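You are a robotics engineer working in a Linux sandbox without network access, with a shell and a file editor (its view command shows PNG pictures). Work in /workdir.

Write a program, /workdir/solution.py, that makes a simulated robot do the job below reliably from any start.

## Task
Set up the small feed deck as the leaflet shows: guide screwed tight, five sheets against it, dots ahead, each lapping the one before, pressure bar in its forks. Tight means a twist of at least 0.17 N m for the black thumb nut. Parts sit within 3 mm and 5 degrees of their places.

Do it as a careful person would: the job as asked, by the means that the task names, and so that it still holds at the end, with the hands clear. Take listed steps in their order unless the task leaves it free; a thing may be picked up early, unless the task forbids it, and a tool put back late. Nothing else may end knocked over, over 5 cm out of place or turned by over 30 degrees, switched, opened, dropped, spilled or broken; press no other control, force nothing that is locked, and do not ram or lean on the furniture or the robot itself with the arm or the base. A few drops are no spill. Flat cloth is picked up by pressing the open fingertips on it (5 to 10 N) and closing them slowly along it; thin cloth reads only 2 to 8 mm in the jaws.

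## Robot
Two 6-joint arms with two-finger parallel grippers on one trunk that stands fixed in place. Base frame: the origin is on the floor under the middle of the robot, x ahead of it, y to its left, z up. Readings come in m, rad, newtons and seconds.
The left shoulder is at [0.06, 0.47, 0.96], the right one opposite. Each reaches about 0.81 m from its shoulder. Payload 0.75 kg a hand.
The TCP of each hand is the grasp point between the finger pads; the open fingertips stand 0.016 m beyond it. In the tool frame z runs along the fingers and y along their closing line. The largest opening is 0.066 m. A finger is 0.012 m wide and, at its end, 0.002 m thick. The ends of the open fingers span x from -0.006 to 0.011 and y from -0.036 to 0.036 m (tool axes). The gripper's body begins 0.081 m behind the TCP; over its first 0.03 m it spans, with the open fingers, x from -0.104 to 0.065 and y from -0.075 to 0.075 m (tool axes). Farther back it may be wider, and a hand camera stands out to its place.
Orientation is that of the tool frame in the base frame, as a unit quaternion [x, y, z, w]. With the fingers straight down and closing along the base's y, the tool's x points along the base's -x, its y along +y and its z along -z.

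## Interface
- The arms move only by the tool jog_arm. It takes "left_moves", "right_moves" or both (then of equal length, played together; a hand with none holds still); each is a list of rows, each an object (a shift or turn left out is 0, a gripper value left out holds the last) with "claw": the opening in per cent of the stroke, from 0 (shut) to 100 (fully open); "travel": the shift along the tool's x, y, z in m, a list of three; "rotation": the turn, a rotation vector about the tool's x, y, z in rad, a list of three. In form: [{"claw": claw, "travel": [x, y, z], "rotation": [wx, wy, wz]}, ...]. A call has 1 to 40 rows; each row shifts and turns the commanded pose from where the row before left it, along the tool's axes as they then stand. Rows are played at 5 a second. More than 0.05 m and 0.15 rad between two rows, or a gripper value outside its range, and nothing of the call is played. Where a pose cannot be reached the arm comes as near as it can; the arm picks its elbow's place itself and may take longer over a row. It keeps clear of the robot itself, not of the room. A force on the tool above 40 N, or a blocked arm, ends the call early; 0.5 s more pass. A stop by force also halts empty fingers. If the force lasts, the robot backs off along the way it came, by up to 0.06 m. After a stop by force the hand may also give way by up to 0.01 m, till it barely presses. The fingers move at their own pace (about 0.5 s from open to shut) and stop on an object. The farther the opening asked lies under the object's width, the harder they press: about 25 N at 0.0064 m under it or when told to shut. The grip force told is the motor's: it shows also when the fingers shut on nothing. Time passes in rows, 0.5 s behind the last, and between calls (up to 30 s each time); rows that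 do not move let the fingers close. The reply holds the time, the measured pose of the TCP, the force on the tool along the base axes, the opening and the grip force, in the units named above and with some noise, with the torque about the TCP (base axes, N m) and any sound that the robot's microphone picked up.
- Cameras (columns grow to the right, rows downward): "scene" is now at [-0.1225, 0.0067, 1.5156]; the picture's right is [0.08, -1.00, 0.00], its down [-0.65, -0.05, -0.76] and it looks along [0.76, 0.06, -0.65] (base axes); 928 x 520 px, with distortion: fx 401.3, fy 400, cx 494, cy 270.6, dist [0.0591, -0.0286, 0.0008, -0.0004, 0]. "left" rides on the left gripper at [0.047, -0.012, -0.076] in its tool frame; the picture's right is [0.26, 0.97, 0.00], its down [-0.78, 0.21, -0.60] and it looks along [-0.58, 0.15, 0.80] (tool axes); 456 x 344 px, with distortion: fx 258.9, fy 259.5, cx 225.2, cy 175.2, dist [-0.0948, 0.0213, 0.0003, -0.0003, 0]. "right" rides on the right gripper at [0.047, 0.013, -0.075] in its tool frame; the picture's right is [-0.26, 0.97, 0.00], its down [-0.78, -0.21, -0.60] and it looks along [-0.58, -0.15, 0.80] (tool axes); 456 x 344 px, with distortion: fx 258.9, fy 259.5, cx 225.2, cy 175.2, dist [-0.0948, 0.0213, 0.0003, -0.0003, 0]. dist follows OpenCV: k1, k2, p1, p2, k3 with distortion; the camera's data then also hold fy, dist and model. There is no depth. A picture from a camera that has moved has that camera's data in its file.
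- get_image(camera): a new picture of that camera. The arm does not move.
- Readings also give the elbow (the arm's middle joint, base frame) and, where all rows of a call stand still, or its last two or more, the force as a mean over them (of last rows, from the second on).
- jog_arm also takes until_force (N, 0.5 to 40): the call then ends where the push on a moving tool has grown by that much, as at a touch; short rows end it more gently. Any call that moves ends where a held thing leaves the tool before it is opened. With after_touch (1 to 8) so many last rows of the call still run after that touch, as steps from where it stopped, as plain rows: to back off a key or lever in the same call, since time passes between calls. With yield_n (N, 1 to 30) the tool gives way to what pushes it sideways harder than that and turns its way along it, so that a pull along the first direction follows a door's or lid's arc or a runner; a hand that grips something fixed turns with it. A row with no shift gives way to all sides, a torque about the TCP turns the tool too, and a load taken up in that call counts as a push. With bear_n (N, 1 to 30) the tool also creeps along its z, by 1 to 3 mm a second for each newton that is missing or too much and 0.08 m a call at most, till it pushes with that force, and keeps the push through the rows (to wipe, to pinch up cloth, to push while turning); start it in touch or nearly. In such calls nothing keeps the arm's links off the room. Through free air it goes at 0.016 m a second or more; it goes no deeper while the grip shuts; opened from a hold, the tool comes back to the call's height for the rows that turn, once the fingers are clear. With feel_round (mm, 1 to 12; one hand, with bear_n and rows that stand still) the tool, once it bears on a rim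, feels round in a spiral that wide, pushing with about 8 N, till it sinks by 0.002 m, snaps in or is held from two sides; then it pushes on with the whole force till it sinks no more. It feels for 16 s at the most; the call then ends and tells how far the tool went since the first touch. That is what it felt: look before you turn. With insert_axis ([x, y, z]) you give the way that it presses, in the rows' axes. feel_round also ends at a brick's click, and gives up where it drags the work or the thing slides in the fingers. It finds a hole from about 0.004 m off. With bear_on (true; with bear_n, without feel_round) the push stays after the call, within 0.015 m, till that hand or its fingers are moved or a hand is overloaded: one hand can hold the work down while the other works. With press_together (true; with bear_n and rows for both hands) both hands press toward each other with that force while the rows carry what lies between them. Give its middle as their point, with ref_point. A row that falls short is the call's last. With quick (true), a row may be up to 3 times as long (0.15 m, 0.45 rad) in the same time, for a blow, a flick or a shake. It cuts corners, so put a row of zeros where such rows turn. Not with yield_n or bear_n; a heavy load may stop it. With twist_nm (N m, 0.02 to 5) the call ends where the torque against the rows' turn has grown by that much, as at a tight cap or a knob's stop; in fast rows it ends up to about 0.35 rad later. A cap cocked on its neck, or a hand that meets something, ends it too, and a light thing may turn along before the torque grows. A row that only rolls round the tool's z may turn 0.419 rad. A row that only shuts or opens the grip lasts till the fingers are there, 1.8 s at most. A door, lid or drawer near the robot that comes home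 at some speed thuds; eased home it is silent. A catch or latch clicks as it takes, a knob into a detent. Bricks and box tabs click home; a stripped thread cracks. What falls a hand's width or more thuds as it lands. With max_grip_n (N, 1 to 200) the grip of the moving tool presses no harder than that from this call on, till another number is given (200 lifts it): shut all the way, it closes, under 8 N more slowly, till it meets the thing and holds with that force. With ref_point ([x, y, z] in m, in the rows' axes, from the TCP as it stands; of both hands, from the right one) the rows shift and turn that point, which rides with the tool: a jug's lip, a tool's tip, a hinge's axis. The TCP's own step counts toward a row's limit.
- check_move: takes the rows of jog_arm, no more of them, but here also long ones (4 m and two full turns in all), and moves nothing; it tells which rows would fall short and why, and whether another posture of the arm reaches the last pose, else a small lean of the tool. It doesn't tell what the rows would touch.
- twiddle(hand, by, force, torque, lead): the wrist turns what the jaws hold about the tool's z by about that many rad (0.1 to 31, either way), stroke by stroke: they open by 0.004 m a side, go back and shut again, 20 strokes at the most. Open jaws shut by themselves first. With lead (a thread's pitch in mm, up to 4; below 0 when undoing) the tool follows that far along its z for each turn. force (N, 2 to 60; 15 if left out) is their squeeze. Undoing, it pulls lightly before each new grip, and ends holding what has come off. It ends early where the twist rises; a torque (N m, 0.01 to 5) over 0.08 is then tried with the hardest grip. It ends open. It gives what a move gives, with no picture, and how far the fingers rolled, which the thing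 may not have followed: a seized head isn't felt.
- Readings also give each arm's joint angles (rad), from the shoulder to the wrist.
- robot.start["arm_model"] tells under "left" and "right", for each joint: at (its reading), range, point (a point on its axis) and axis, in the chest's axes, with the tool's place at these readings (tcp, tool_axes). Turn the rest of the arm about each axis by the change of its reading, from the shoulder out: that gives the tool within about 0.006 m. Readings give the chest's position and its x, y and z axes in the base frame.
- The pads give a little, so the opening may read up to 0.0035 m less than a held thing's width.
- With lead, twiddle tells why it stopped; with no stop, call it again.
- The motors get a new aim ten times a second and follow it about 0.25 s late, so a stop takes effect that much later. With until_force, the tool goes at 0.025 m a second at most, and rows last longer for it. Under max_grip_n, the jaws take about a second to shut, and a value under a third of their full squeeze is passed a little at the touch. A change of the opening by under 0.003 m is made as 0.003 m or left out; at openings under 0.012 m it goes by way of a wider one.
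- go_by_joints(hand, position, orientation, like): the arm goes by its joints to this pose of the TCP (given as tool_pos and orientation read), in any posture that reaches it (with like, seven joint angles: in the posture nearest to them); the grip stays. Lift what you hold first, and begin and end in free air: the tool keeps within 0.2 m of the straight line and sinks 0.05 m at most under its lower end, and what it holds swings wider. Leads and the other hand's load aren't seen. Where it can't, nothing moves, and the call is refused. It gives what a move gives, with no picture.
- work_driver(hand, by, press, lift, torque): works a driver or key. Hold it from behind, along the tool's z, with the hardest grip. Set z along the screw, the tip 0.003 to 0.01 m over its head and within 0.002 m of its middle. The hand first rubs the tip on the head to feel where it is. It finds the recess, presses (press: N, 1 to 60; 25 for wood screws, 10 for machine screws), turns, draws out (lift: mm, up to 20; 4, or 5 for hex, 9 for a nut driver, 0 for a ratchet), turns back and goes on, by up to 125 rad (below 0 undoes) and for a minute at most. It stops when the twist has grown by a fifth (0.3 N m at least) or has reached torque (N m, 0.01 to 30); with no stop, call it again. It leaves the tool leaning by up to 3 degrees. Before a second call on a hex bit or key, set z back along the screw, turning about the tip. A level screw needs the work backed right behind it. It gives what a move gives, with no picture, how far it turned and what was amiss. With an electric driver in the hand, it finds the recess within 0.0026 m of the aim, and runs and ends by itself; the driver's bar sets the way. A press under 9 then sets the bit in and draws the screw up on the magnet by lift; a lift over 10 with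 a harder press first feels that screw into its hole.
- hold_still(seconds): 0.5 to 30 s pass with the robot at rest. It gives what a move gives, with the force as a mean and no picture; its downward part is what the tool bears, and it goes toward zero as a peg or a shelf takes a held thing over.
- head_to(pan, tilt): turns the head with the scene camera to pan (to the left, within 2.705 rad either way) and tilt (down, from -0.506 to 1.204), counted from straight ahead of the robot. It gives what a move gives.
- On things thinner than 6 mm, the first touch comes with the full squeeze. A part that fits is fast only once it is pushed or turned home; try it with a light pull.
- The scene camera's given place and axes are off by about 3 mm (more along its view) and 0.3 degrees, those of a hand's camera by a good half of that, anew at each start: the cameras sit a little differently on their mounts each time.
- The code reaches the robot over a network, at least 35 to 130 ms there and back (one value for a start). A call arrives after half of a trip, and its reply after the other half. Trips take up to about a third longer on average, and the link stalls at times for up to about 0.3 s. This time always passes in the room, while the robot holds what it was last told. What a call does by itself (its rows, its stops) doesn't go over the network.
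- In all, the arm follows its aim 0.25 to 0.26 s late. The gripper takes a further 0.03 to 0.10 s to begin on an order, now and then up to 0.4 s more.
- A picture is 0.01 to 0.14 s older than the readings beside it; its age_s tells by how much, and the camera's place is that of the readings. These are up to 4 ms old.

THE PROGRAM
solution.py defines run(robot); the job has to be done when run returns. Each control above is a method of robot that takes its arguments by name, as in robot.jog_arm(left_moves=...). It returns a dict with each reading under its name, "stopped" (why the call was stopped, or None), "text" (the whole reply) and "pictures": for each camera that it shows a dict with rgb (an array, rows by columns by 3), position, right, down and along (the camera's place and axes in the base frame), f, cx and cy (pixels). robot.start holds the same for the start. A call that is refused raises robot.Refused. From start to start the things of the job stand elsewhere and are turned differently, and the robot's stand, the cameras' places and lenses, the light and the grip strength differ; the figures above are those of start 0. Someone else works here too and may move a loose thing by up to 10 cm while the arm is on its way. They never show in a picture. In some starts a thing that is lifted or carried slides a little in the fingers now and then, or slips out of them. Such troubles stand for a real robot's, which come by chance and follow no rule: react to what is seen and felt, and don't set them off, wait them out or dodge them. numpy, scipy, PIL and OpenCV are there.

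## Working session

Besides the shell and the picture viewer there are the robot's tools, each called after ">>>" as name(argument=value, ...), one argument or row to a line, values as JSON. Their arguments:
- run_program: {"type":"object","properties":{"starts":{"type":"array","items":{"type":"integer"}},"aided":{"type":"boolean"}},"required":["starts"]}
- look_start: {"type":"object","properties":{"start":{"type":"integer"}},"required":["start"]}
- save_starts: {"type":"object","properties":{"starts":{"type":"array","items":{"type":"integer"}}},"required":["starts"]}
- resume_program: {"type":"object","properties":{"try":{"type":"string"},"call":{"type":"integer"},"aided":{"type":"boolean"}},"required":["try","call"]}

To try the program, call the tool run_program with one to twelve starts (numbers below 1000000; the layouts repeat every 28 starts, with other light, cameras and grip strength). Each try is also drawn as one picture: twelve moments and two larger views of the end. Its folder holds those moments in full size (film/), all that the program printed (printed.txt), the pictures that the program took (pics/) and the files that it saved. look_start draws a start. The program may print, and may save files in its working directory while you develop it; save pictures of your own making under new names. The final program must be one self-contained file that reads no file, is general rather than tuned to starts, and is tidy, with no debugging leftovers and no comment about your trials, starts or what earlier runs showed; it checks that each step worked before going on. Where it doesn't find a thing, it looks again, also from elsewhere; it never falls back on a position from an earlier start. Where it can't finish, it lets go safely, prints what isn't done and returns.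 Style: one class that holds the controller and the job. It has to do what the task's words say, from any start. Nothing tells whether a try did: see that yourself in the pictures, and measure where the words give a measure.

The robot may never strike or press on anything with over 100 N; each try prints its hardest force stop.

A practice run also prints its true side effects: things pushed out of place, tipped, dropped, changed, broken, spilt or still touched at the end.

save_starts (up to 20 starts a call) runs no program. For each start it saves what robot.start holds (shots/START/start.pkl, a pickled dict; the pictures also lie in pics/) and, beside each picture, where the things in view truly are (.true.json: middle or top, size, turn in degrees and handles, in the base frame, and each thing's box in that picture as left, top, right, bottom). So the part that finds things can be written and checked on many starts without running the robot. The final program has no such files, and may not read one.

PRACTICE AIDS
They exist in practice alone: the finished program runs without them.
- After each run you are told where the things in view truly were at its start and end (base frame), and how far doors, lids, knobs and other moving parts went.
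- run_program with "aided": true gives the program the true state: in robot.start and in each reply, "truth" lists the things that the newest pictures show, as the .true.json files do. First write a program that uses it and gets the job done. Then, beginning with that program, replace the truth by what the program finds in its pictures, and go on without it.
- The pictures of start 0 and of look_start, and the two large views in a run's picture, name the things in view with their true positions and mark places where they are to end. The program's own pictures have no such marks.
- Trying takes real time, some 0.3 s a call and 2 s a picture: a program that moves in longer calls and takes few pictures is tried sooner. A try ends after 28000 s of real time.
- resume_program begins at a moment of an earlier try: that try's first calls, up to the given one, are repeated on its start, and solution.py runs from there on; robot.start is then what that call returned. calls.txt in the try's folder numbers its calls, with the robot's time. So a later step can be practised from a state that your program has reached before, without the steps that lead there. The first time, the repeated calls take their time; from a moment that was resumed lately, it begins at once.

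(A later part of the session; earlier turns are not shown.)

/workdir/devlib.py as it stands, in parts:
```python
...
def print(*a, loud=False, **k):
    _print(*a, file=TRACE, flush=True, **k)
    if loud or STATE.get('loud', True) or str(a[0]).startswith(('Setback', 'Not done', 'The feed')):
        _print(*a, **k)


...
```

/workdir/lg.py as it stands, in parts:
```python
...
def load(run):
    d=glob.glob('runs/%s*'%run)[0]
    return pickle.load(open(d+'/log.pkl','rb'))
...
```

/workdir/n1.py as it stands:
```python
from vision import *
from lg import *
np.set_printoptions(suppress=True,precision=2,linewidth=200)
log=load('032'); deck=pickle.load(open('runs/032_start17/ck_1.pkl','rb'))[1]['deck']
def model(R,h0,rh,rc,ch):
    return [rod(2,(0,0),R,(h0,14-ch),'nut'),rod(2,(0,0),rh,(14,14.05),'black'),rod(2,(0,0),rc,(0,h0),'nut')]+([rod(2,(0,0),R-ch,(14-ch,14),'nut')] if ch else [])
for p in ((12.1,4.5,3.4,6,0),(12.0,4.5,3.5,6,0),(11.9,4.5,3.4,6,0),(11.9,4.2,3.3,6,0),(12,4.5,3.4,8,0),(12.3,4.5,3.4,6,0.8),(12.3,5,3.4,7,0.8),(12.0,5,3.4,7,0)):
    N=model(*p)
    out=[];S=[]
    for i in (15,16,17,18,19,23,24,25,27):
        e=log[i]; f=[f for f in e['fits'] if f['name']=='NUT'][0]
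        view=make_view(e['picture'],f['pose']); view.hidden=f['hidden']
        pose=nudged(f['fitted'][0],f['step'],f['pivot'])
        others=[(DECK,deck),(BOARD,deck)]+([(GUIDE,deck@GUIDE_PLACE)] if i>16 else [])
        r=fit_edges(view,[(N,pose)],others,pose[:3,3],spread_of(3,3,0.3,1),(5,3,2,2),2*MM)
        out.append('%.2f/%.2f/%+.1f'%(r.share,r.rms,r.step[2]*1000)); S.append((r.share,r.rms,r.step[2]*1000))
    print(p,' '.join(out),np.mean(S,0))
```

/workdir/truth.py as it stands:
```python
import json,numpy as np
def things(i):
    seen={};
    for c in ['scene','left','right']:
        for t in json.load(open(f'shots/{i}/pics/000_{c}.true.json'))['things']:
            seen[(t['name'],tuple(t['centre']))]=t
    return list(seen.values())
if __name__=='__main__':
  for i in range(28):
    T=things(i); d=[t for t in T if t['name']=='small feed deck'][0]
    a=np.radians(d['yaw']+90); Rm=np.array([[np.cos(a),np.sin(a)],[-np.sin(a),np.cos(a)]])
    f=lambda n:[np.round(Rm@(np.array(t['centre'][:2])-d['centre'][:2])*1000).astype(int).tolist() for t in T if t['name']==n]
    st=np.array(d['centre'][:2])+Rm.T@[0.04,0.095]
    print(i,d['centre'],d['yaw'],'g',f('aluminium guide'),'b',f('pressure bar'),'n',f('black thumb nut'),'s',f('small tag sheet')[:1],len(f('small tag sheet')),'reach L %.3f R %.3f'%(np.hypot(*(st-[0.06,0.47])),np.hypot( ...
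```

```bash
cd /workdir && cat job2.py
```

```text
    # ------------------------------------------------------------ finding the parts

    def fit_part(self, part, view, pose, spread, reaches, hidden_by=()):
        """How well a part fits a picture near a pose, and the pose that fits best."""
        others = [(DECK, self.deck)] + self.bodies(part) + list(hidden_by)
        fit = fit_edges(view, [(part.solids, pose)], others, pose[:3, 3], spread, reaches, 2 * MM)
        return (fit.share if fit.count >= 20 else 0.0), nudged(pose, fit.step, pose[:3, 3])

    def spot(self, part, view, pose, span, yaws, least=0.6):
        """Searches a picture for a part about a pose, and takes the best match if it is good enough."""
        others = [(DECK, self.deck)] + self.bodies(part)
        near = np.linalg.norm(pose[:3, 3] - view.pose[:3, 3]) < 0.5
        ground, taken = (others, ()) if max(span) < 0.03 else (others[1:2], [(DECK_BLOCK, self.deck)] + others[2:])
        guesses = search_level(view, part.solids, pose, ground, span, np.radians([0] if part.kind.round else yaws),
                               3.0 if near else 1.5, 1 if max(span) < 0.03 else 4, taken)
        guesses += [pose] * (max(span) < 0.03)
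        spread = spread_of(4, 0.3, 0.2, 1) if part.kind.round else spread_of(4, 1.5, 0.7, 3)
        fits = [self.fit_part(part, view, guess, spread, (7, 5, 3, 2, 2) if near else (3, 2.5, 2, 2)) for guess in guesses]
        share, pose = max(fits, key=lambda fit: fit[0], default=(0, None))
        if share >= least:
            part.pose, part.lost = pose, False
        return share >= least

    def search(self, part):
        """Looks for a part all over the board."""
        view = self.overview()
        if not self.spot(part, view, self.deck @ part.kind.lying, (0.22, 0.45), (0, -4, 4), 0.68):
            raise RuntimeError('the %s was not found' % part.kind.name)

    def survey(self):
        """Finds the deck and what parts the head can see, and calibrates both hands."""
        view, self.parts = self.overview(), []
        if not self.find_deck(view):
            raise RuntimeError('the deck was not found')
        for kind, count in ((KINDS.sheet, 5), (KINDS.bar, 1), (KINDS.guide, 1), (KINDS.nut, 2)):
            for _ in range(count):
                part = SimpleNamespace(kind=kind, solids=kind.solids, pose=None, lost=True, task=None)
                self.parts.append(part)
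                self.spot(part, view, self.deck @ kind.lying, (0.22, 0.45), (0, -4, 4), 0.68)
        for arm in self.arms:
            if not self.calibrate(arm):
                raise RuntimeError('the %s hand could not see the deck' % arm.name)

    # ------------------------------------------------------------ planning

    def clear(self, tool, opening, part, pose):
        """Whether the hand keeps off all things, with the part at this pose."""
        points, margins = hand_points(opening)
        itself = [] if any(arm.held is part for arm in self.arms) else [(part.solids, pose)]
        return bool(np.all(distances(self.obstacles(part) + itself, carry(tool, points)) > margins))

    def strain(self, arm, tool):
        """The cost of a pose for an arm, which grows toward the end of its reach."""
        tool = shifted(tool, -arm.error[6:9])
        if not reachable(arm.side, tool):
            return np.inf
        return (max(np.linalg.norm(wrist_of(arm.side, tool)) - 0.565, 0) / 0.025) ** 2

    def cheapest(self, arm, part, grip, poses, opening):
        """Of some poses of a part, each with its cost, the best at which an arm can hold it by a grip."""
        priced = [(cost + self.strain(arm, pose @ grip), pose) for cost, pose in poses]
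        for cost, pose in sorted(priced, key=lambda pair: pair[0]):
            if cost < np.inf and self.clear(pose @ grip, opening, part, pose):
                return cost, pose
        return np.inf, None

    def plan_move(self, part, pose, place):
        """The best arm and grip that take a part from a pose to a place."""
        kind, best = part.kind, SimpleNamespace(cost=np.inf)
        starts, ends = [(cost, pose @ way) for cost, way in kind.ways], [(cost, place @ way) for cost, way in kind.releases]
        for cost, grip in sorted(kind.grips, key=lambda pair: pair[0]):
            for arm in self.arms:
                first, start = self.cheapest(arm, part, grip, starts, kind.opening) if cost < best.cost else (np.inf, None)
                if cost + first < best.cost:
                    second, end = self.cheapest(arm, part, grip, ends, kind.release)
                    if cost + first + second < best.cost:
                        best = SimpleNamespace(cost=cost + first + second, arm=arm, grip=grip, start=start, end=end,
                                               place=place, staged=False)
        return best

    def plan(self, part, place):
        """The first move on a part's way to its place: straight there, or to a stage where it is gripped anew."""
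        best = self.plan_move(part, part.pose, place)
        for stage in [self.deck @ stage for stage in part.kind.stages]:
            outline = carry(stage, np.vstack([edges_of(solid, UP, 10 * MM)[0] for solid in part.solids]))
            if best.cost > STAGING_COST and distances(self.bodies(part)[1:], outline).min() > 4 * MM:
                first = self.plan_move(part, part.pose, stage)
                first.cost += STAGING_COST
                first.cost += self.plan_move(part, stage, place).cost if first.cost < best.cost else 0
                if first.cost < best.cost:
                    best, first.staged = first, True
        return best

    # ------------------------------------------------------------ picking up and putting down

    def set_opening(self, arm, opening, **options):
        return self.play(arm, [opening], **options)

    def vantage(self, tool, part):
        """A pose above a grip from which the hand's camera sees what it grips."""
        pose = shifted(tool, 0.05 * (UP - 0.8 * tool[:3, 2] * [1, 1, 0]))
        return pose if self.clear(shifted(pose, -0.01 * UP), FULL_OPENING, part, part.pose) else shifted(tool, 0.05 * UP)

    def inspect(self, arm, part):
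        """Looks whether a part lies about where it is thought to, and where exactly."""
        view = self.look(arm)
        self.locate_hand(arm, view)
        part.lost = not self.spot(part, view, part.pose, (0.015, 0.015), (0, -3, 3), 0.45)
        if part.lost:
            raise RuntimeError('the %s is not where it should be' % part.kind.name)

    def let_go(self, arm, opening):
        """Opens the fingers, draws them up and opens them all the way."""
        arm.held = None
        self.set_opening(arm, opening)
        self.follow(arm, between(arm.tool, shifted(arm.tool, 0.05 * UP), 0.012) + [FULL_OPENING])

    def pick(self, part, plan):
        """Looks at a part from just above, grips it and lifts it."""
        arm, kind = plan.arm, part.kind
        part.pose = plan.start
        self.travel(arm, self.vantage(part.pose @ plan.grip, part))
        self.inspect(arm, part)
        target = part.pose @ plan.grip
        self.follow(arm, [kind.opening] + between(arm.tool, shifted(target, 0.02 * UP), 0.02))
        self.settle(arm, shifted(target, 0.018 * UP), 1.5, 3, 1.5)
        self.go(arm, shifted(target, 0.003 * UP), 0.007)
        self.settle(arm, target, 1.0, 0.8, 1.0)
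        spread = spread_of(1.5, 0.3 if kind.round else 1.5, 0.3, 0.7)
        share, pose = self.fit_part(part, self.look(arm), part.pose, spread, (5, 3, 2, 2))
        if share > 0.35:
            part.pose = pose
            self.settle(arm, part.pose @ plan.grip, 1.0, 0.8, 1.0)
        if share > 0.35 or kind.round:
            self.set_opening(arm, 0.0, max_grip_n=kind.force)
        if not self.holds(arm, kind):
            part.lost = True
            raise RuntimeError('the %s was not between the fingers' % kind.name)
        arm.held, arm.grip, arm.origin = part, inverse(part.pose) @ arm.tool, (part.pose, arm.tool)
        self.go(arm, shifted(arm.tool, 0.025 * UP), 0.008)

    def check_hold(self, arm):
        """Finds where the held part now sits in the fingers, and where the hand truly is."""
        part, view = arm.held, self.look(arm)
        self.locate_hand(arm, view)
        axes, pivot = np.kron(np.eye(2), part.pose[:3, :3]), carry(arm.tool, PAD)
        play, slide = (axes @ np.diag((np.array(sizes) * np.repeat([MM, np.pi / 180], 3)) ** 2) @ axes.T
                       for sizes in (part.kind.play, np.maximum(part.kind.play, (5, 0, 5, 0, 8, 0))))
        usual, slid = (fit_edges(view, [(part.solids, part.pose)], [(DECK, self.deck)] + self.bodies(part), pivot, spread,
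                                 reaches, 2 * MM)
                       for spread, reaches in ((play, (6, 4, 3, 2, 2)), (slide, (22, 16, 12, 8, 5, 3, 2, 2))))
        fit = slid if slid.share > usual.share + 0.15 and slid.count > usual.count else usual
        if fit.count >= 15:
            part.pose = nudged(part.pose, fit.step, pivot)
            arm.grip = inverse(part.pose) @ arm.tool

    def allow_for_slide(self, plan):
        """Chooses anew how to put the held part down, if it no longer sits in the fingers as planned."""
        arm, part, slide = plan.arm, plan.arm.held, gap(plan.grip, plan.arm.grip)
        if np.linalg.norm(slide[:3]) > 5 * MM or np.linalg.norm(slide[3:]) > 0.08:
            ends = [(cost, plan.place @ way) for cost, way in part.kind.releases]
            cost, plan.end = self.cheapest(arm, part, arm.grip, ends, part.kind.release)
            if cost == np.inf:
                raise RuntimeError('the %s sits askew in the fingers' % part.kind.name)
            plan.grip = arm.grip
            self.travel(arm, shifted(plan.end @ arm.grip, 0.032 * UP))

    def lower(self, arm, place, heights, level=0.8, yaw=0.5):
        """Takes the held part down through these heights (mm) over a place."""
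        for height in heights:
            self.settle(arm, shifted(place @ arm.grip, height * MM * UP), level, 1.0, yaw, tries=2)

    def put_down(self, arm, pose):
        self.lower(arm, pose, (18, 10, 4, 0.5), 1.2, 1.0)
        self.let_go(arm, arm.held.kind.release)

    def fetch(self, part, place):
        """Gets a part into the hand that can fit it, and holds it over its place."""
        for _ in range(3):
            if part.lost:
                self.search(part)
            plan = self.plan(part, place)
            if plan.cost == np.inf:
                part.lost = True
                raise RuntimeError('no hand can take the %s to its place' % part.kind.name)
            self.pick(part, plan)
            self.travel(plan.arm, shifted(plan.end @ plan.arm.grip, 0.032 * UP))
            self.check_hold(plan.arm)
            self.allow_for_slide(plan)
            if not plan.staged:
                return plan
            self.put_down(plan.arm, plan.end)
            part.pose = plan.place
        raise RuntimeError('the %s could not be passed on' % part.kind.name)

    def part_for(self, task, kind, place):
        """The part that was chosen for a task; at first, the spare one that is easiest to bring there."""
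        if not any(part.task == task for part in self.parts):
            spare = [part for part in self.parts if part.kind is kind and part.task is None]
            min(spare, key=lambda part: np.inf if part.lost else min(self.plan_move(part, part.pose, place).cost, 99)).task = task
        return next(part for part in self.parts if part.task == task)

    def confirm(self, arm, part, place, level, height, degrees):
        """Looks whether a part that was let go lies within these limits (mm, degrees) of its place."""
        tool, part.pose = shifted(arm.tool, -0.05 * UP), place
        self.go(arm, self.vantage(tool, part))
        self.inspect(arm, part)
        miss = gap(place, part.pose)
        turned = 0 if part.kind.round else np.arccos(min(place[:3, 0] @ part.pose[:3, 0], 1))
        if np.hypot(*miss[:2]) > level * MM or abs(miss[2]) > height * MM or turned > np.radians(degrees):
            raise RuntimeError('the %s lies %.1f mm off its place' % (part.kind.name, np.linalg.norm(miss[:3]) / MM))
```

```bash
cd /workdir && cat job3.py main.py
```

```text
    # ------------------------------------------------------------ the guide

    def droop(self, arm):
        """How far, in degrees, the held guide is rolled in the fingers."""
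        part, axes = arm.held, np.kron(np.eye(2), arm.held.pose[:3, :3])
        spread = axes @ np.diag(np.r_[np.full(3, 0.2 * MM), np.radians([5, 0.5, 0.3])] ** 2) @ axes.T
        fit = fit_edges(self.look(arm), [(part.solids, part.pose)], [(DECK, self.deck)], carry(arm.tool, PAD), spread,
                        (14, 10, 7, 5, 3, 2, 2), 2 * MM)
        return np.degrees(fit.step[3:] @ part.pose[:3, 0]) if fit.share > 0.35 else np.nan

    def fit_guide(self):
        """Stirs the guide on the tops of the studs till both holes take them, and lowers it onto the bed."""
        place = self.deck @ GUIDE_PLACE
        guide = self.part_for('guide', KINDS.guide, place)
        guide.solids = GUIDE
        arm = self.fetch(guide, place).arm
        for shift in ((0, 0), (3, 0), (-3, 0), (0, 2), (0, -2)):
            aim = place @ pose_at(*shift, 0)
            self.go(arm, shifted(aim @ arm.grip, 0.029 * UP), 0.01)
            free = self.droop(arm)
            self.lower(arm, aim, (25, 22, 19, 16.5), yaw=0.4)
            for height in (15, 14, 12):
                self.stir(arm, 2.5 * MM, 0.012)
                self.lower(arm, aim, [height], 1.5, 0.8)
            if self.droop(arm) - free < 3:
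                break
        else:
            raise RuntimeError('the holes of the guide did not find the studs')
        self.lower(arm, place, (9, 6, 3, 0.5), 2.0, 1.0)
        self.let_go(arm, guide.kind.release)
        guide.solids = FITTED_GUIDE
        self.confirm(arm, guide, place, 2.5, 3, 1.5)
        guide.pose = place

    # ------------------------------------------------------------ the nuts

    def set_nut(self, stud):
        """Puts a nut on the tip of a stud, where it drops onto the start of the thread."""
        top = self.deck @ pose_at(*stud, STUD_TOP)
        nut = self.part_for(stud, KINDS.nut, top)
        plan = self.fetch(nut, top)
        arm = plan.arm

        def sunk():
            return (top[2, 3] - nut.pose[2, 3]) / MM

        for _ in range(4):
            self.go(arm, shifted(plan.end @ arm.grip, 0.012 * UP), 0.01)
            self.check_hold(arm)
            self.lower(arm, plan.end, (9, 6, 3), 0.6, 3)
            self.steer(arm, [joints_to(arm, shifted(arm.tool, -depth * MM * UP)) for depth in (3, 6, 9)])
            if sunk() < 4:
                down = (-UP @ arm.tool[:3, :3]).tolist()
                self.play(arm, [arm.aim] * 5, bear_n=5, feel_round=4, insert_axis=down)
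                arm.aim, arm.lead, arm.aim_known = arm.read, np.zeros(6), False
            if sunk() >= 4:
                break
        else:
            raise RuntimeError('the nut did not find its stud')
        self.let_go(arm, nut.kind.release)
        nut.turns = 0.0
        self.confirm(arm, nut, self.deck @ pose_at(*stud, BED + PLATE + THREAD), 3, 3, 0)

    def plan_strokes(self, nut):
        """The arm and the grip that turn a nut farthest at a stroke, and the headings between which they do."""
        pace = np.radians(3)
        best, headings = SimpleNamespace(cost=np.inf), np.arange(-70, 71) * pace
        for arm in self.arms:
            outward = nut.pose[:3, 3] - shoulder_of(arm.side)
            middle = np.argmin(np.abs(headings - np.arctan2(outward[1], outward[0]) + yaw_of(nut.pose)))
            for pitch in (0, 10, 18, 25, 31, 37, 43, 48, 52, 56):
                grip, ends = grip_at(-2 if pitch == 0 else 0, 0, 3.5, 0, pitch), []
                for way in (1, -1):
                    count = 0
                    for heading in headings[middle::way][:42 if pitch == 0 else 23]:
                        tool = nut.pose @ frame(axes=about('z', heading)) @ grip
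                        if self.strain(arm, tool) == np.inf or not self.clear(tool, nut.kind.release, nut, nut.pose):
                            break
                        count += 1
                    ends.append(headings[middle] + way * pace * (count - 1))
                cost = 230 / (ends[0] - ends[1]) + 2 * pitch if ends[0] > ends[1] + 0.4 else np.inf
                if cost < best.cost:
                    best = SimpleNamespace(cost=cost, arm=arm, grip=grip, first=ends[0], last=ends[1])
        return best

    def swing(self, nut, plan, heading, pace=0.13):
        """The tool's poses on its way round a nut to a heading."""
        now = self.heading_on(nut, plan)
        return [nut.pose @ frame(axes=about('z', angle)) @ plan.grip
                for angle in np.linspace(now, heading, int(abs(heading - now) / pace) + 2)[1:]]

    @staticmethod
    def heading_on(nut, plan):
        middle = (plan.first + plan.last) / 2
        return middle + yaw_of(frame(axes=about('z', -middle)) @ inverse(nut.pose) @ plan.arm.tool @ inverse(plan.grip))

    def take_nut(self, nut, plan, heading):
        """Opens the fingers, swings them round a nut to a heading and grips it there."""
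        poses = self.swing(nut, plan, heading)
        self.follow(plan.arm, [nut.kind.release] + poses)
        self.settle(plan.arm, poses[-1], 1.2, 1.3, 4, tries=4)
        self.set_opening(plan.arm, 0.0, max_grip_n=nut.kind.force)
        if not self.holds(plan.arm, nut.kind):
            raise RuntimeError('the nut was not between the fingers')

    def stroke(self, nut, plan, angle, pace=0.13, **options):
        """Turns the gripped nut clockwise by up to this angle; tells whether a twist that was asked for ended it."""
        start = self.heading_on(nut, plan)
        poses = self.swing(nut, plan, max(start - angle, plan.last), pace)
        stop = self.steer(plan.arm, [joints_to(plan.arm, pose) for pose in poses], **options)[0]['stopped']
        if stop and 'torque' not in stop:
            raise RuntimeError('the turning of the nut was stopped: ' + stop)
        nut.turns += (start - self.heading_on(nut, plan)) / (2 * np.pi)
        return bool(stop)

    def screw_nut(self, stud):
        """Runs a nut down stroke by stroke till it is snug, and then twists it tight with a fresh grip."""
        seat = self.deck @ pose_at(*stud, BED + PLATE)
        nut = self.part_for(stud, KINDS.nut, seat)
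        nut.pose, nut.lost = seat, False
        plan = self.plan_strokes(nut)
        if plan.cost == np.inf:
            raise RuntimeError('no hand can turn the nut')

        def follow_thread():
            nut.pose = shifted(seat, max(THREAD - nut.turns, 1) * MM * UP)

        follow_thread()
        arm, start = plan.arm, nut.pose @ frame(axes=about('z', plan.first)) @ plan.grip
        self.travel(arm, self.vantage(start, nut))
        self.locate_hand(arm, self.look(arm))
        self.follow(arm, [nut.kind.release] + between(arm.tool, shifted(start, 0.02 * UP), 0.02))
        self.settle(arm, shifted(start, 0.02 * UP), 1.5, 3, 4)
        self.go(arm, start, 0.007)
        tight, limit = False, max(nut.turns + 1, THREAD + 2)
        while not tight:
            if nut.turns > limit:
                raise RuntimeError('the nut does not come tight')
            follow_thread()
            self.take_nut(nut, plan, plan.first)
            if self.stroke(nut, plan, 2 * np.pi, twist_nm=SNUG):
                self.take_nut(nut, plan, min(max(self.heading_on(nut, plan), plan.last + 0.8), plan.first))
                tight = self.stroke(nut, plan, 0.55, 0.05, twist_nm=TIGHT)
        self.stroke(nut, plan, 0.2, 0.05)
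        self.let_go(arm, nut.kind.release)
        self.confirm(arm, nut, seat, 3, 2, 0)

    # ------------------------------------------------------------ the sheets and the bar

    def lay_sheet(self, number):
        """Lays a sheet against the guide with its tail at a red mark, lapping the one before."""
        lap = np.arcsin(SHEET_THICKNESS / SHEET_STEP) if number else 0.0
        place = self.deck @ pose_at(TAILS[number] + SHEET_HALF_WIDTH, SHEET_Y, BELT, -90)
        place = place @ raised_ways([0], [np.degrees(lap)])[0][1]
        sheet = self.part_for(number, KINDS.sheet, place)
        plan = self.fetch(sheet, place)
        arm, aside = plan.arm, shifted(plan.end, -3 * MM * self.deck[:3, 1])
        self.lower(arm, aside, (20, 12, 6), 1.2, 0.8)
        self.check_hold(arm)
        self.lower(arm, aside, [1.5], 1.0, 0.6)
        self.settle(arm, plan.end @ arm.grip, 0.6, 1.0, 0.5)
        self.let_go(arm, sheet.kind.release)
        self.confirm(arm, sheet, place, 2.7, 2.5, 2.5)

    def fit_bar(self):
        """Lowers the pressure bar into both forks."""
        place = self.deck @ BAR_PLACE
        bar = self.part_for('bar', KINDS.bar, place)
        plan = self.fetch(bar, place)
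        self.lower(plan.arm, plan.end, (26, 20), 0.8, 0.3)
        self.check_hold(plan.arm)
        self.lower(plan.arm, plan.end, (17, 14), 0.7, 0.3)
        self.lower(plan.arm, plan.end, (10, 6, 3, 1), 1.2, 0.5)
        self.let_go(plan.arm, bar.kind.release)
        self.confirm(plan.arm, bar, place, 3, 3, 1.5)

    # ------------------------------------------------------------ the whole job

    def recover(self):
        """Puts back what a hand still holds, and frees the hands."""
        for arm in self.arms:
            if arm.held:
                pose, tool = arm.origin
                self.go(arm, shifted(arm.tool, 0.03 * UP), 0.01)
                self.travel(arm, shifted(tool, 0.03 * UP))
                arm.grip = inverse(pose) @ tool
                self.put_down(arm, shifted(pose, 2 * MM * UP))
            elif not arm.parked:
                self.let_go(arm, min(arm.width + 0.016, FULL_OPENING))

    def attempt(self, step, *arguments):
        """Tries a step till it works, five times at the most."""
        for number in range(5):
            try:
                if number:
                    self.recover()
                step(*arguments)
                return True
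            except (RuntimeError, self.robot.Refused) as setback:
                print('Setback: %s.' % setback)
        return False

    def steps(self):
        steps = [('finding the deck and the parts', self.survey), ('the guide on its studs', self.fit_guide)]
        for name, stud in zip(('far', 'near'), STUDS):
            steps += [('the %s nut on its stud' % name, self.set_nut, stud), ('the %s nut tight' % name, self.screw_nut, stud)]
        steps += [('sheet %d' % (number + 1), self.lay_sheet, number) for number in range(len(TAILS))]
        return steps + [('the pressure bar in its forks', self.fit_bar)]

    def withdraw(self):
        self.recover()
        for arm in self.arms:
            if not arm.parked:
                self.park(arm)

    def run(self):
        steps = self.steps()
        while steps and self.attempt(*steps[0][1:]):
            steps.pop(0)
        self.attempt(self.withdraw)
        print('Not done: %s.' % ', '.join(step[0] for step in steps) if steps else 'The feed deck is set up.')


def run(robot):
    FeedDeckJob(robot).run()
```

```bash
cd /workdir && cat devlib.py full.py p1.py lg.py; ls runs | tail -20
```

```text
# ================================================================ development only
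import pickle, time, copy, traceback, os
np.set_printoptions(suppress=True, precision=2, linewidth=200)
LOG = []      # pictures
STATE = {'calls': 0}
_print = print
TRACE = open('trace.txt', 'w')


def print(*a, loud=False, **k):
    _print(*a, file=TRACE, flush=True, **k)
    if loud or STATE.get('loud', True) or str(a[0]).startswith(('Setback', 'Not done', 'The feed')):
        _print(*a, **k)


def mm(pose):
    return np.r_[pose[:3, 3] * 1000, np.degrees(turn_of(pose))]


def gmm(a, b):
    g = gap(a, b)
    return np.r_[g[:3] * 1000, np.degrees(g[3:])]


class Spy:
    def __init__(self, robot):
        self._r = robot
        self.start = robot.start
        self.Refused = robot.Refused
        self.last = robot.start
        self.truth = robot.start.get('truth')

    def __getattr__(self, name):
        f = getattr(self._r, name)

        def call(**kw):
            r = f(**kw)
            STATE['calls'] += 1
            if 'truth' in r:
                self.truth = r['truth']
            if name == 'get_image':
                LOG.append(dict(call=STATE['calls'], cam=kw['camera'], picture=r['pictures'][kw['camera']], truth=r.get('truth'), fits=[],
                                last={k: v for k, v in self.last.items() if k not in ('pictures', 'truth', 'text')}))
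            elif 'time_s' in r:
                self.last = r
                if r.get('stopped'):
                    print('   [%d] %s stopped: %s' % (STATE['calls'], name, r['stopped']))
                if 'sound' in r and r['sound']:
                    print('   [%d] sound: %s' % (STATE['calls'], r['sound']))
            return r
        return call


_fit_edges = fit_edges


def fit_edges(view, fitted, others, pivot, spread, *a, **k):
    r = _fit_edges(view, fitted, others, pivot, spread, *a, **k)
    for i in range(len(LOG) - 1, max(-1, len(LOG) - 8), -1):
        e = LOG[i]
        if e['picture']['rgb'].shape == view.rgb.shape and np.array_equal(e['picture']['rgb'][::40, ::40], view.rgb[::40, ::40]):
            name = next((n for n in ('DECK', 'GUIDE', 'FITTED_GUIDE', 'NUT', 'SHEET', 'BAR') if len(globals()[n]) == len(fitted[0][0]) and np.allclose(globals()[n][0].high, fitted[0][0][0].high)), '?')
            e['fits'].append(dict(name=name, pose=view.pose.copy(), hidden=view.hidden, fitted=copy.deepcopy([p for _, p in fitted]), step=r.step, share=r.share, count=r.count,
                                  pivot=np.array(pivot), spread=spread,
                                  px=(r.edges.pixels + r.edges.normals * (r.offsets - r.misses)[:, None]) if hasattr(r, 'edges') else np.zeros((0, 2)), good=getattr(r, 'good', [])))
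            if STATE.get('verbose', True):
                print('      pic %d %s fit %s share %.2f n %d rms %.2f step %s sd %s' % (i, e['cam'], name, r.share, r.count, r.rms, np.r_[r.step[:3] * 1000, np.degrees(r.step[3:])],
                      np.sqrt(np.diag(r.spread)) * np.r_[[1000] * 3, [57.3] * 3]))
            break
    return r


def checkpoint(job, name):
    state = {k: v for k, v in vars(job).items() if k != 'robot'}
    pickle.dump((STATE['calls'], state), open('ck_%s.pkl' % name, 'wb'))
    print('== checkpoint %s at call %d, t %.0f' % (name, STATE['calls'], job.robot.last['time_s']))


def restore(cls, robot, path):
    job = cls.__new__(cls)
    STATE['calls'], state = pickle.load(open(path, 'rb'))
    vars(job).update(state)
    job.robot = robot
    for p in job.parts:
        p.kind = getattr(KINDS, p.kind.name)
    return job


def part_of(job, name, i=0):
    return [p for p in job.parts if p.kind.name == name][i]


def ondeck(job, pose):
    return mm(inverse(job.deck) @ pose)


def truth_of(job, name, near=None):
    T = [t for t in (job.robot.truth or []) if name in t['name']]
    if near is not None:
        T.sort(key=lambda t: np.linalg.norm(np.array(t['centre']) - near))
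    return T


def run(robot):
    spy = Spy(robot)
    t0 = time.process_time()
    try:
        dev_run(spy)
    except Exception:
        print(traceback.format_exc()[-700:], loud=True)
    finally:
        pickle.dump(LOG, open('log.pkl', 'wb'))
        print('calls %d pictures %d cpu %.0f t %.0f' % (STATE['calls'], len(LOG), time.process_time() - t0, spy.last['time_s']), loud=True)


def tr(job, name, near=None):
    return [(t['centre'], t['yaw'], t['tilt']) for t in truth_of(job, name, near)[:1]]


RESUME = None
UPTO = 99
STATE['verbose'] = True
STATE['loud'] = False


def report(job):
    for p in job.parts:
        if not p.lost and job.deck is not None:
            print('   %s %s %s' % (p.kind.name, p.task, ondeck(job, p.pose)))


def traced(cls, names):
    def wrap(name):
        f = getattr(cls, name)

        def g(self, *a, **k):
            c0 = STATE['calls']
            try:
                r = f(self, *a, **k)
            except Exception as e:
                print('  [%d-%d] %s raised %s' % (c0, STATE['calls'], name, e))
                raise
            extra = ''
            arm = next((x for x in a if isinstance(x, SimpleNamespace) and hasattr(x, 'side')), None)
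            if name == 'settle':
                extra = '%s %s' % (r, gmm(a[1], arm.tool))
            elif name in ('plan',):
                extra = 'inf' if r.cost == np.inf else '%s cost %.1f staged %s grip %s end %s' % (r.arm.name, r.cost, r.staged, mm(r.grip), ondeck(self, r.end))
            elif name == 'plan_strokes':
                extra = 'inf' if r.cost == np.inf else '%s pitch %.0f from %.0f to %.0f' % (r.arm.name, np.degrees(np.arccos(-r.grip[2, 2])), np.degrees(r.first), np.degrees(r.last))
            elif name == 'stroke':
                p = a[1]
                last = self.robot.last
                extra = 'turns %.2f %s %s w %.1f miss %s F %s T %s' % (a[0].turns, r, [(t['centre'][2], t['yaw']) for t in truth_of(self, 'nut', a[0].pose[:3, 3])[:0]], 1000 * p.arm.width, 1000 * ((p.arm.tool @ inverse(p.grip))[:3, 3] - a[0].pose[:3, 3]), last[p.arm.name + '_wrist_force'], last[p.arm.name + '_wrist_torque'])
            elif name in ('check_hold', 'lower'):
                last = self.robot.last
                extra = 'held %s w %.1f F %s' % (ondeck(self, arm.held.pose), 1000 * arm.width, last[arm.name + '_wrist_force'])
            elif name in ('inspect', 'confirm'):
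                extra = '%s %s' % (a[1].kind.name, ondeck(self, a[1].pose))
                if self.robot.truth:
                    extra += ' est %s true %s' % (1000 * a[1].pose[:3, 3], tr(self, a[1].kind.name, a[1].pose[:3, 3]))
            elif name in ('droop', 'locate_hand'):
                extra = str(r)
            print('  [%d-%d] %s %s' % (c0, STATE['calls'], name, extra))
            return r
        setattr(cls, name, g)
    for name in names:
        wrap(name)


traced(FeedDeckJob, 'settle plan plan_strokes stroke check_hold lower inspect confirm droop pick let_go search recover travel'.split())


CENTRE = dict(guide=(0, 0, 10.5), nut=(0, 0, 7), sheet=(0, 0, 1.3), bar=(0, 0, 0))
_play = FeedDeckJob.play


def held_error(job, arm, part):
    c = carry(part.pose, np.array(CENTRE[part.kind.name]) * MM)
    T = truth_of(job, part.kind.name, c)
    d = [t for t in (job.robot.truth or []) if t['name'] == 'small feed deck']
    if d:
        STATE['deck_off'] = np.array(d[0]['centre']) - carry(job.deck, [0, 0, 0.038])
    if not T or np.linalg.norm(T[0]['centre'] - c) > 0.2:
        return None
    return np.r_[(T[0]['centre'] - c - STATE.get('deck_off', 0)) * 1000, T[0]['tilt'], np.degrees(np.arccos(min(part.pose[2, 2], 1))), T[0]['yaw'], np.degrees(yaw_of(part.pose))]


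def play(self, arm, aims, **options):
    part = arm.held
    try:
        return _play(self, arm, aims, **options)
    finally:
        if part and self.robot.truth:
            e = held_error(self, arm, part)
            if e is not None:
                print('         held %d %s err %s w %.1f z %.0f' % (STATE['calls'], part.kind.name, e.round(1), 1000 * arm.width, ondeck(self, part.pose)[2]))


FeedDeckJob.play = play


def verdict(job):
    job.overview()
    T = job.robot.truth
    if not T:
        return
    d = [t for t in T if t['name'] == 'small feed deck'][0]
    D = frame([d['centre'][0], d['centre'][1], 0.736], about('z', yaw_of(job.deck)))
    out = []
    for name, places in (('guide', [(2.0, 78.5, 46)]), ('nut', [(47.4, 90, 46), (-77.6, 90, 46)]), ('bar', [(107.3, 0, 66.5)]),
                         ('sheet', [(100 - 45 * k, -30, 44 if k else 42) for k in range(5)])):
        P = [carry(inverse(D), t['centre']) * 1000 for t in T if name in t['name']]
        for place in places:
            if P:
                e = min((p - place for p in P), key=np.linalg.norm)
                out.append('%s%s' % (name[0], '.' if np.hypot(*e[:2]) < 2 and abs(e[2]) < 1.2 else e.round().astype(int).tolist()))
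            else:
                out.append(name[0] + '?')
    print(' '.join(out), loud=True)


def dev_run(robot):
    job, first = FeedDeckJob(robot) if not RESUME else restore(FeedDeckJob, robot, RESUME[0]), RESUME[1] if RESUME else 0
    steps = job.steps()
    done = []
    for i, step in list(enumerate(steps))[first:UPTO]:
        print('#### step %d %s' % (i, step[0]))
        if not job.attempt(*step[1:]):
            break
        done.append(i)
        if i == 0:
            print('deck', mm(job.deck))
            report(job)
        checkpoint(job, str(i + 1))
    job.attempt(job.withdraw)
    report(job)
    print('done', done[-1:], loud=True)
    verdict(job)
from vision import *
from truth import things
import time,sys,pickle
np.set_printoptions(suppress=True,precision=1,linewidth=200)
class R: pass
def make(i):
    r=R(); r.start=pickle.load(open('shots/%d/start.pkl'%i,'rb'))
    job=FeedDeckJob(r)
    T=things(i); d=[t for t in T if t['name']=='small feed deck'][0]
    job.deck=frame([d['centre'][0],d['centre'][1],0.736],about('z',np.radians(d['yaw']+90)))
    for name,kind,count in (('small tag sheet',KINDS.sheet,5),('pressure bar',KINDS.bar,1),('aluminium guide',KINDS.guide,1),('black thumb nut',KINDS.nut,2)):
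        L=[t for t in T if t['name']==name]
        for t in L:
            pose=job.deck@kind.lying
            pose[:2,3]=t['centre'][:2]
            job.parts.append(SimpleNamespace(kind=kind,solids=kind.solids,pose=pose,lost=False,task=None))
        if len(L)!=count: print('   missing',name,len(L))
    return job
def desc(p):
    if p.cost==np.inf: return 'INF'
    tool=p.end@p.grip
    return '%s%.1f/%d%s'%(p.arm.name[0],p.cost,np.degrees(np.arccos(-tool[2,2])),'S' if p.staged else '')
def move(job,task,kind,place):
    part=job.part_for(task,kind,place); out=''
    for _ in range(3):
        p=job.plan(part,place); out+=desc(p)
        if p.cost==np.inf: break
        part.pose=p.place
        if not p.staged: break
        out+='>'
    part.pose=place
    return part,out
if __name__=='__main__':
  for i in eval(sys.argv[1]):
    job=make(i); t=time.time(); o=[]
    o.append('G '+move(job,'guide',KINDS.guide,job.deck@GUIDE_PLACE)[1])
    for stud in STUDS:
        try:
            nut,s=move(job,stud,KINDS.nut,job.deck@pose_at(*stud,STUD_TOP))
        except Exception as e:
            o.append('N ?'); continue
        nut.pose=job.deck@pose_at(*stud,BED+PLATE)
        p=job.plan_strokes(nut)
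        o.append('N '+s+(' [%s p%d %d]'%(p.arm.name[0],np.degrees(np.arccos(-p.grip[2,2])),np.degrees(p.first-p.last)) if p.cost<np.inf else ' [INF]'))
    for k in range(5):
        lap = np.arcsin(SHEET_THICKNESS / SHEET_STEP) if k else 0.0
        place = job.deck @ pose_at(TAILS[k] + SHEET_HALF_WIDTH, SHEET_Y, BELT, -90)
        place = place @ raised_ways([0], [np.degrees(lap)])[0][1]
        try: o.append('S '+move(job,k,KINDS.sheet,place)[1])
        except Exception as e: o.append('S ?')
    o.append('B '+move(job,'bar',KINDS.bar,job.deck@BAR_PLACE)[1])
    print(i,job.deck[:2,3]*1000,' '.join(o),'%.0fs'%(time.time()-t),flush=True)
"""python3 lg.py RUN "[idx]" scale cols [nofit]: mosaic of logged pictures with fits"""
import pickle,sys,cv2,numpy as np,glob
from show import mosaic
def load(run):
    d=glob.glob('runs/%s*'%run)[0]
    return pickle.load(open(d+'/log.pkl','rb'))
def render(e,sc,fits=True,txt=''):
    im=cv2.resize(np.ascontiguousarray(e['picture']['rgb'][:,:,::-1]),None,fx=sc,fy=sc,interpolation=cv2.INTER_CUBIC)
    if fits:
        for f in e['fits']:
            for u,g in zip(f['px'],f['good']):
                cv2.circle(im,tuple(int(a*16) for a in (u+0.5)*sc-0.5),12,(0,255,0) if g else (0,0,255),-1,cv2.LINE_AA,4)
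    if e['cam']!='scene': im=np.ascontiguousarray(im[::-1,::-1])
    cv2.putText(im,txt,(5,18),0,0.6,(0,255,255),2)
    return im
if __name__=='__main__':
    log=load(sys.argv[1])
    if len(sys.argv)==2: print([(i,l['call'],l['cam'][0],''.join(f['name'][0] for f in l['fits'])) for i,l in enumerate(log)]); sys.exit()
    idx=eval(sys.argv[2]); sc=float(sys.argv[3]); cols=int(sys.argv[4])
    mosaic([render(log[i],sc if log[i]['cam']!='scene' or len(idx)==1 else sc/2,len(sys.argv)<6,'%d c%d %s'%(i%len(log),log[i]['call'],log[i]['cam'])) for i in idx],cols)
022_start10
023_start10
024_start10
025_start10
026_start10
027_start10
028_start10
029_start10
030_start10
031_start10
032_start17
033_start17
034_start12
034_start16
035_start16
036_start16
037_start12
037_start16
037_start21
037_start3
```

View /workdir/start0/pics/000_scene.png

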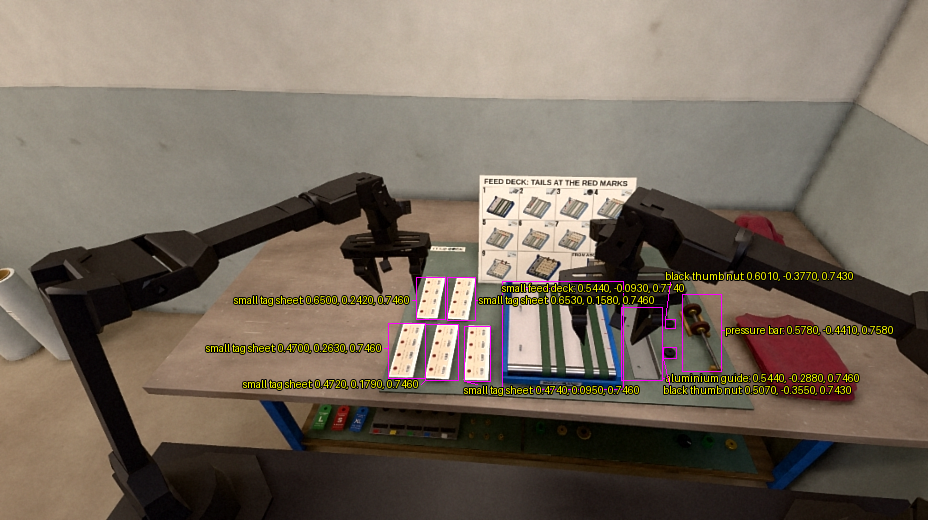

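```bash
cd /workdir && cat p2.py hs.py; ls runs/037_start21 runs/037_start21/film | head -50; tail -30 runs/037_start21/printed.txt
```

```text
from p1 import *
for i in (12,0,23,3):
    job=make(i)
    g=job.part_for('guide',KINDS.guide,job.deck@GUIDE_PLACE); g.pose=job.deck@GUIDE_PLACE
    nut=[p for p in job.parts if p.kind is KINDS.nut][0]; nut.pose=job.deck@pose_at(*STUDS[0],BED+PLATE)
    print('start',i)
    for arm in job.arms:
        outward = nut.pose[:3, 3] - shoulder_of(arm.side); mid=np.arctan2(outward[1], outward[0]) - yaw_of(nut.pose)
        for pitch in (25,31,37,40,43,46,49,52):
            grip=grip_at(0,0,3,0,pitch); s=''
            for h in np.radians(np.arange(-70,71,2.5)):
                tool = nut.pose @ frame(axes=about('z', mid+h)) @ grip
                r=job.strain(arm,tool)<np.inf; c=job.clear(tool,0.04,nut,nut.pose)
                s+='#' if r and c else 'c' if r else '.' if c else ' '
            print(arm.name[0],pitch,s)
import re,sys,glob,numpy as np
# jumps of the held part relative to the estimate
for d in sorted(glob.glob('runs/%s*'%sys.argv[1])):
    prev=None; out=[]
    for l in open(d+'/trace.txt'):
        m=re.match(r'\s+held (\d+) (\w+) err \[(.*)\] w (\S+) z (\S+)',l)
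        if m:
            e=np.array(m[3].split(),float); cur=(int(m[1]),m[2],e)
            if prev and prev[1]==cur[1] and cur[0]-prev[0]==1 and (np.abs(e[:3]-prev[2][:3]).max()>2.6 or abs((e[3]-e[4])-(prev[2][3]-prev[2][4]))>2.6):
                out.append('%d %s %s z%s w%s'%(cur[0],cur[1],np.r_[e[:3]-prev[2][:3],(e[3]-e[4])-(prev[2][3]-prev[2][4])].round(1),m[5],m[4]))
            prev=cur
    print(d,out)
runs/037_start21:
calls.txt
ck_1.pkl
ck_2.pkl
ck_3.pkl
ck_4.pkl
ck_5.pkl
ck_6.pkl
ck_7.pkl
ck_8.pkl
film
film.png
log.pkl
pics
printed.txt
solution.py
trace.txt

runs/037_start21/film:
00_0s.png
01_45s.png
02_92s.png
03_119s.png
04_157s.png
05_224s.png
06_300s.png
07_413s.png
08_532s.png
09_671s.png
10_785s.png
11_791s.png
Setback: the sheet is not where it should be.
Setback: the sheet was not found.
Setback: the sheet was not found.
Setback: the sheet was not found.
Setback: the sheet was not found.
done [7]
calls 384 pictures 55 cpu 79 t 791
```

```bash
cd /workdir && python3 p2.py 2>&1 | head -40; grep -n "plan\|####\|checkpoint\|deck " runs/037_start12/trace.txt | head -30; python3 - <<'E'
import pickle,numpy as np
from vision import *
c,s=pickle.load(open('runs/037_start12/ck_3.pkl','rb'))
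np.set_printoptions(suppress=True,precision=1,linewidth=200)
print(s['deck'][:3,3]*1000)
for a in s['arms']: print(a.error*1000)
r=pickle.load(open('shots/12/start.pkl','rb'))
for j in r['arm_model']['left']['joints'] if 'joints' in r['arm_model']['left'] else r['arm_model']['left']: print(j)
E
```

```text
start 12
l 25 .........................................................
l 31 .  ......................................................
l 37        ............................................      
l 40        ..........................................        
l 43       ..........................................         
l 46       ...................#######................         
l 49      .................#############..........            
l 52       ...............###############.........            
r 25 .........................................................
r 31 .........................................................
r 37 ...................                 .....................
r 40 .................         ccccc        ..................
r 43 ................      ccccccccccccc    ..................
r 46 ................    ccccccccccccccccc   .................
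r 49 .............     ccccccccccccccccccccc        ....      
r 52 .............     cccccccc     cccccccc         ...      
start 0
l 25 .........................................................
l 31 ..  .....................................................
l 37         ............#################...............     
l 40         .........#######################..........       
l 43        .........#########################........        
l 46        ........###########################.......        
l 49       ........############.....############...           
l 52        .......##########.........##########...           
r 25 .........................................................
r 31 .........................................................
r 37 ...................cccccccccccccccc###...................
r 40 ................ ccccccccccccccccccccc##.................
r 43 ...............#ccccccccccccccccccccccc###...............
r 46 ..............##ccccccccccccccccccccccc####..............
r 49 ............. cccccccccccc     cccccccccccc    ....      
r 52 ............ ccccccccccc         ccccccccccc   ...       
start 23
l 25 ..................#####################..................
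l 31    .........#################################............
l 37       ...#######################################..       
l 40       ..########################################c        
l 43       ..#######################################cc        
1:#### step 0 finding the deck and the parts
57:deck [566.66 -97.74 735.01   0.     0.     0.55]
67:== checkpoint 1 at call 33, t 85
68:#### step 1 the guide on its studs
69:  [33-33] plan right cost 1.3 staged False grip [-18.27 -26.    24.36   0.   150.     0.  ] end [ 2.4 78.5 37.   0.   0.   0. ]
135:== checkpoint 2 at call 74, t 144
136:#### step 2 the far nut on its stud
137:  [74-74] plan right cost 4.3 staged False grip [ -4.21   0.    21.41   0.   138.     0.  ] end [47.4 90.  55.   0.   0.  45. ]
158:  [96-96] plan right cost 4.3 staged False grip [ -4.21   0.    21.41   0.   138.     0.  ] end [47.4 90.  55.   0.   0.  45. ]
196:== checkpoint 3 at call 121, t 202
197:#### step 3 the far nut tight
198:  [121-121] plan_strokes inf
202:  [123-123] plan_strokes inf
206:  [125-125] plan_strokes inf
210:  [127-127] plan_strokes inf
214:  [129-129] plan_strokes inf
[566.7 -97.7 735. ]
[ -6.1  -3.7   6.9  47.4 -68.8  10.5 -18.3   8.2  -0.8  -1.    0.3   3.8   0.2  -0.3  -0.3  -0.   -0.    0.   -0.    0.    0. ]
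[ 19.    2.5  -1.3 -62.1   9.7 -57.8  -5.7   5.4  -0.9   1.4  -1.    0.9   0.5   0.    0.1   0.    0.1   0.4   2.5  -0.1  -0.1]
at
range
point
axis
slides
tcp
tool_axes
```

```bash
cd /workdir && python3 - <<'E'
import pickle,numpy as np
r=pickle.load(open('shots/12/start.pkl','rb'))
print(r['arm_model']['left'])
E
grep -n "reach\|0.594\|0\.606\|check_move" -r e*.py a*.py g*.py n1.py old 2>/dev/null | head -20; ls runs | head -30
```

```text
{'at': [0.89815, 0.25761, 0.0, 1.39661, -0.00052, 1.50796, 0.89466], 'range': [[-3.05433, 3.05433], [-1.81514, 1.22173], [0.0, 0.0], [0.03491, 3.10669], [-3.05433, 3.05433], [-1.8326, 2.19911], [-3.05433, 3.05433]], 'point': [[0.06, 0.47, -0.048], [0.06, 0.47, 0.0], [0.06, 0.47, 0.0], [0.1435, 0.3652, 0.2749], [0.2677, 0.2093, 0.2582], [0.3298, 0.1313, 0.2499], [0.3285, 0.1331, 0.1452]], 'axis': [[0.0, 0.0, -1.0], [0.7822, 0.623, 0.0], [0.0, 0.0, 0.0], [0.7822, 0.623, 0.0], [-0.6209, 0.7795, 0.0834], [0.7822, 0.623, 0.0005], [0.0125, -0.0166, 0.9998]], 'slides': [False, False, False, False, False, False, False], 'tcp': [0.3273, 0.1346, 0.0502], 'tool_axes': [[-0.9999, 0.0027, 0.0118], [0.0029, 0.9999, 0.0165], [-0.0118, 0.0166, -0.9998]]}
arm.py:8:WRIST_REACH = 0.594
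arm.py:53:def reachable(side, pose, limit=WRIST_REACH):
arm.py:61:    """The pose, moved level toward the shoulder as far as needed to reach it."""
arm.py:131:    for reach in (14, 10, 6, 4, 3, 2):
arm.py:136:            offsets, sureness = find_edges(view, edges, reach)
arm.py:138:            weights = sureness / (1 + (offsets / (0.5 * reach)) ** 2) ** 2 * (edges.pixels[:, 1] < len(view.rgb) - 5)
old/t7.py:27:for it,reach in enumerate((14,10,8,6,6,4,4,3,2,2)):
old/t7.py:31:        off,su=find_edges(v,e,reach); su*=np.all((u>4)&(u<[451,339]),1); obs.append((u+n*off[:,None],n,su))
old/t7.py:37:        w=su/(1+(r/(0.4*reach))**2)**2; H+=J.T@(J*w[:,None]); g-=J.T@(w*r); allr.append(np.where(su>0.3,r,np.nan))
old/t1.py:10:    r=fit_edges(v,[(S,D)],[(MAT,D)],eye,np.diag([0.01]*3+[0.07]*3)**2,reaches=(10,8,6,4,2.5,2),step=np.r_[0,0,0,w],along=True)
old/t5.py:8:    r=fit_edges(v,F,O,eye,np.diag([0.01]*3+[0.07]*3)**2,reaches=(10,8,6,4,2.5,2),step=np.r_[0,0,0,w],along=True)
old/t4.py:21:    bundle(views,build,P,pose+['dz'],iters=2,reaches=(8,6),spacing=4*MM)
old/t4.py:23:    bundle(views,build,P,free,iters=6,reaches=(6,5,4,3,2.5,2),spacing=4*MM)
old/t4.py:27:        r=fit_edges(v,*build(P,v),v.pose[:3,3],np.diag([0.01]*3+[0.07]*3)**2,reaches=(3,),along=True); ims.append(draw(v,r,1.45))
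old/ba.py:3:def bundle(views,build,p,free,iters=5,reaches=(5,4,3,2.5,2,2,2,2),spacing=3*MM,camfree=True,prior=3.0):
old/ba.py:11:            off,su=find_edges(v,e,reaches[it])
old/ba.py:17:            w=su/(1+(off/(0.5*reaches[it]))**2)**2
old/ba.py:32:    r=fit_edges(v,F,O,eye,np.diag([0.01]*3+[0.07]*3)**2,reaches=(10,8,6,4,2.5,2),step=np.r_[0,0,0,w],along=True)
002_start1
003_start2
005_start10
006_start17
007_start10
008_start10
009_start10
010_start10
011_start10
012_start10
013_start10
014_start10
015_start10
016_start10
017_start0
017_start10
017_start12
017_start15
017_start16
017_start4
018_start10
019_start10
020_start10
021_start10
022_start10
023_start10
024_start10
025_start10
026_start10
027_start10
```

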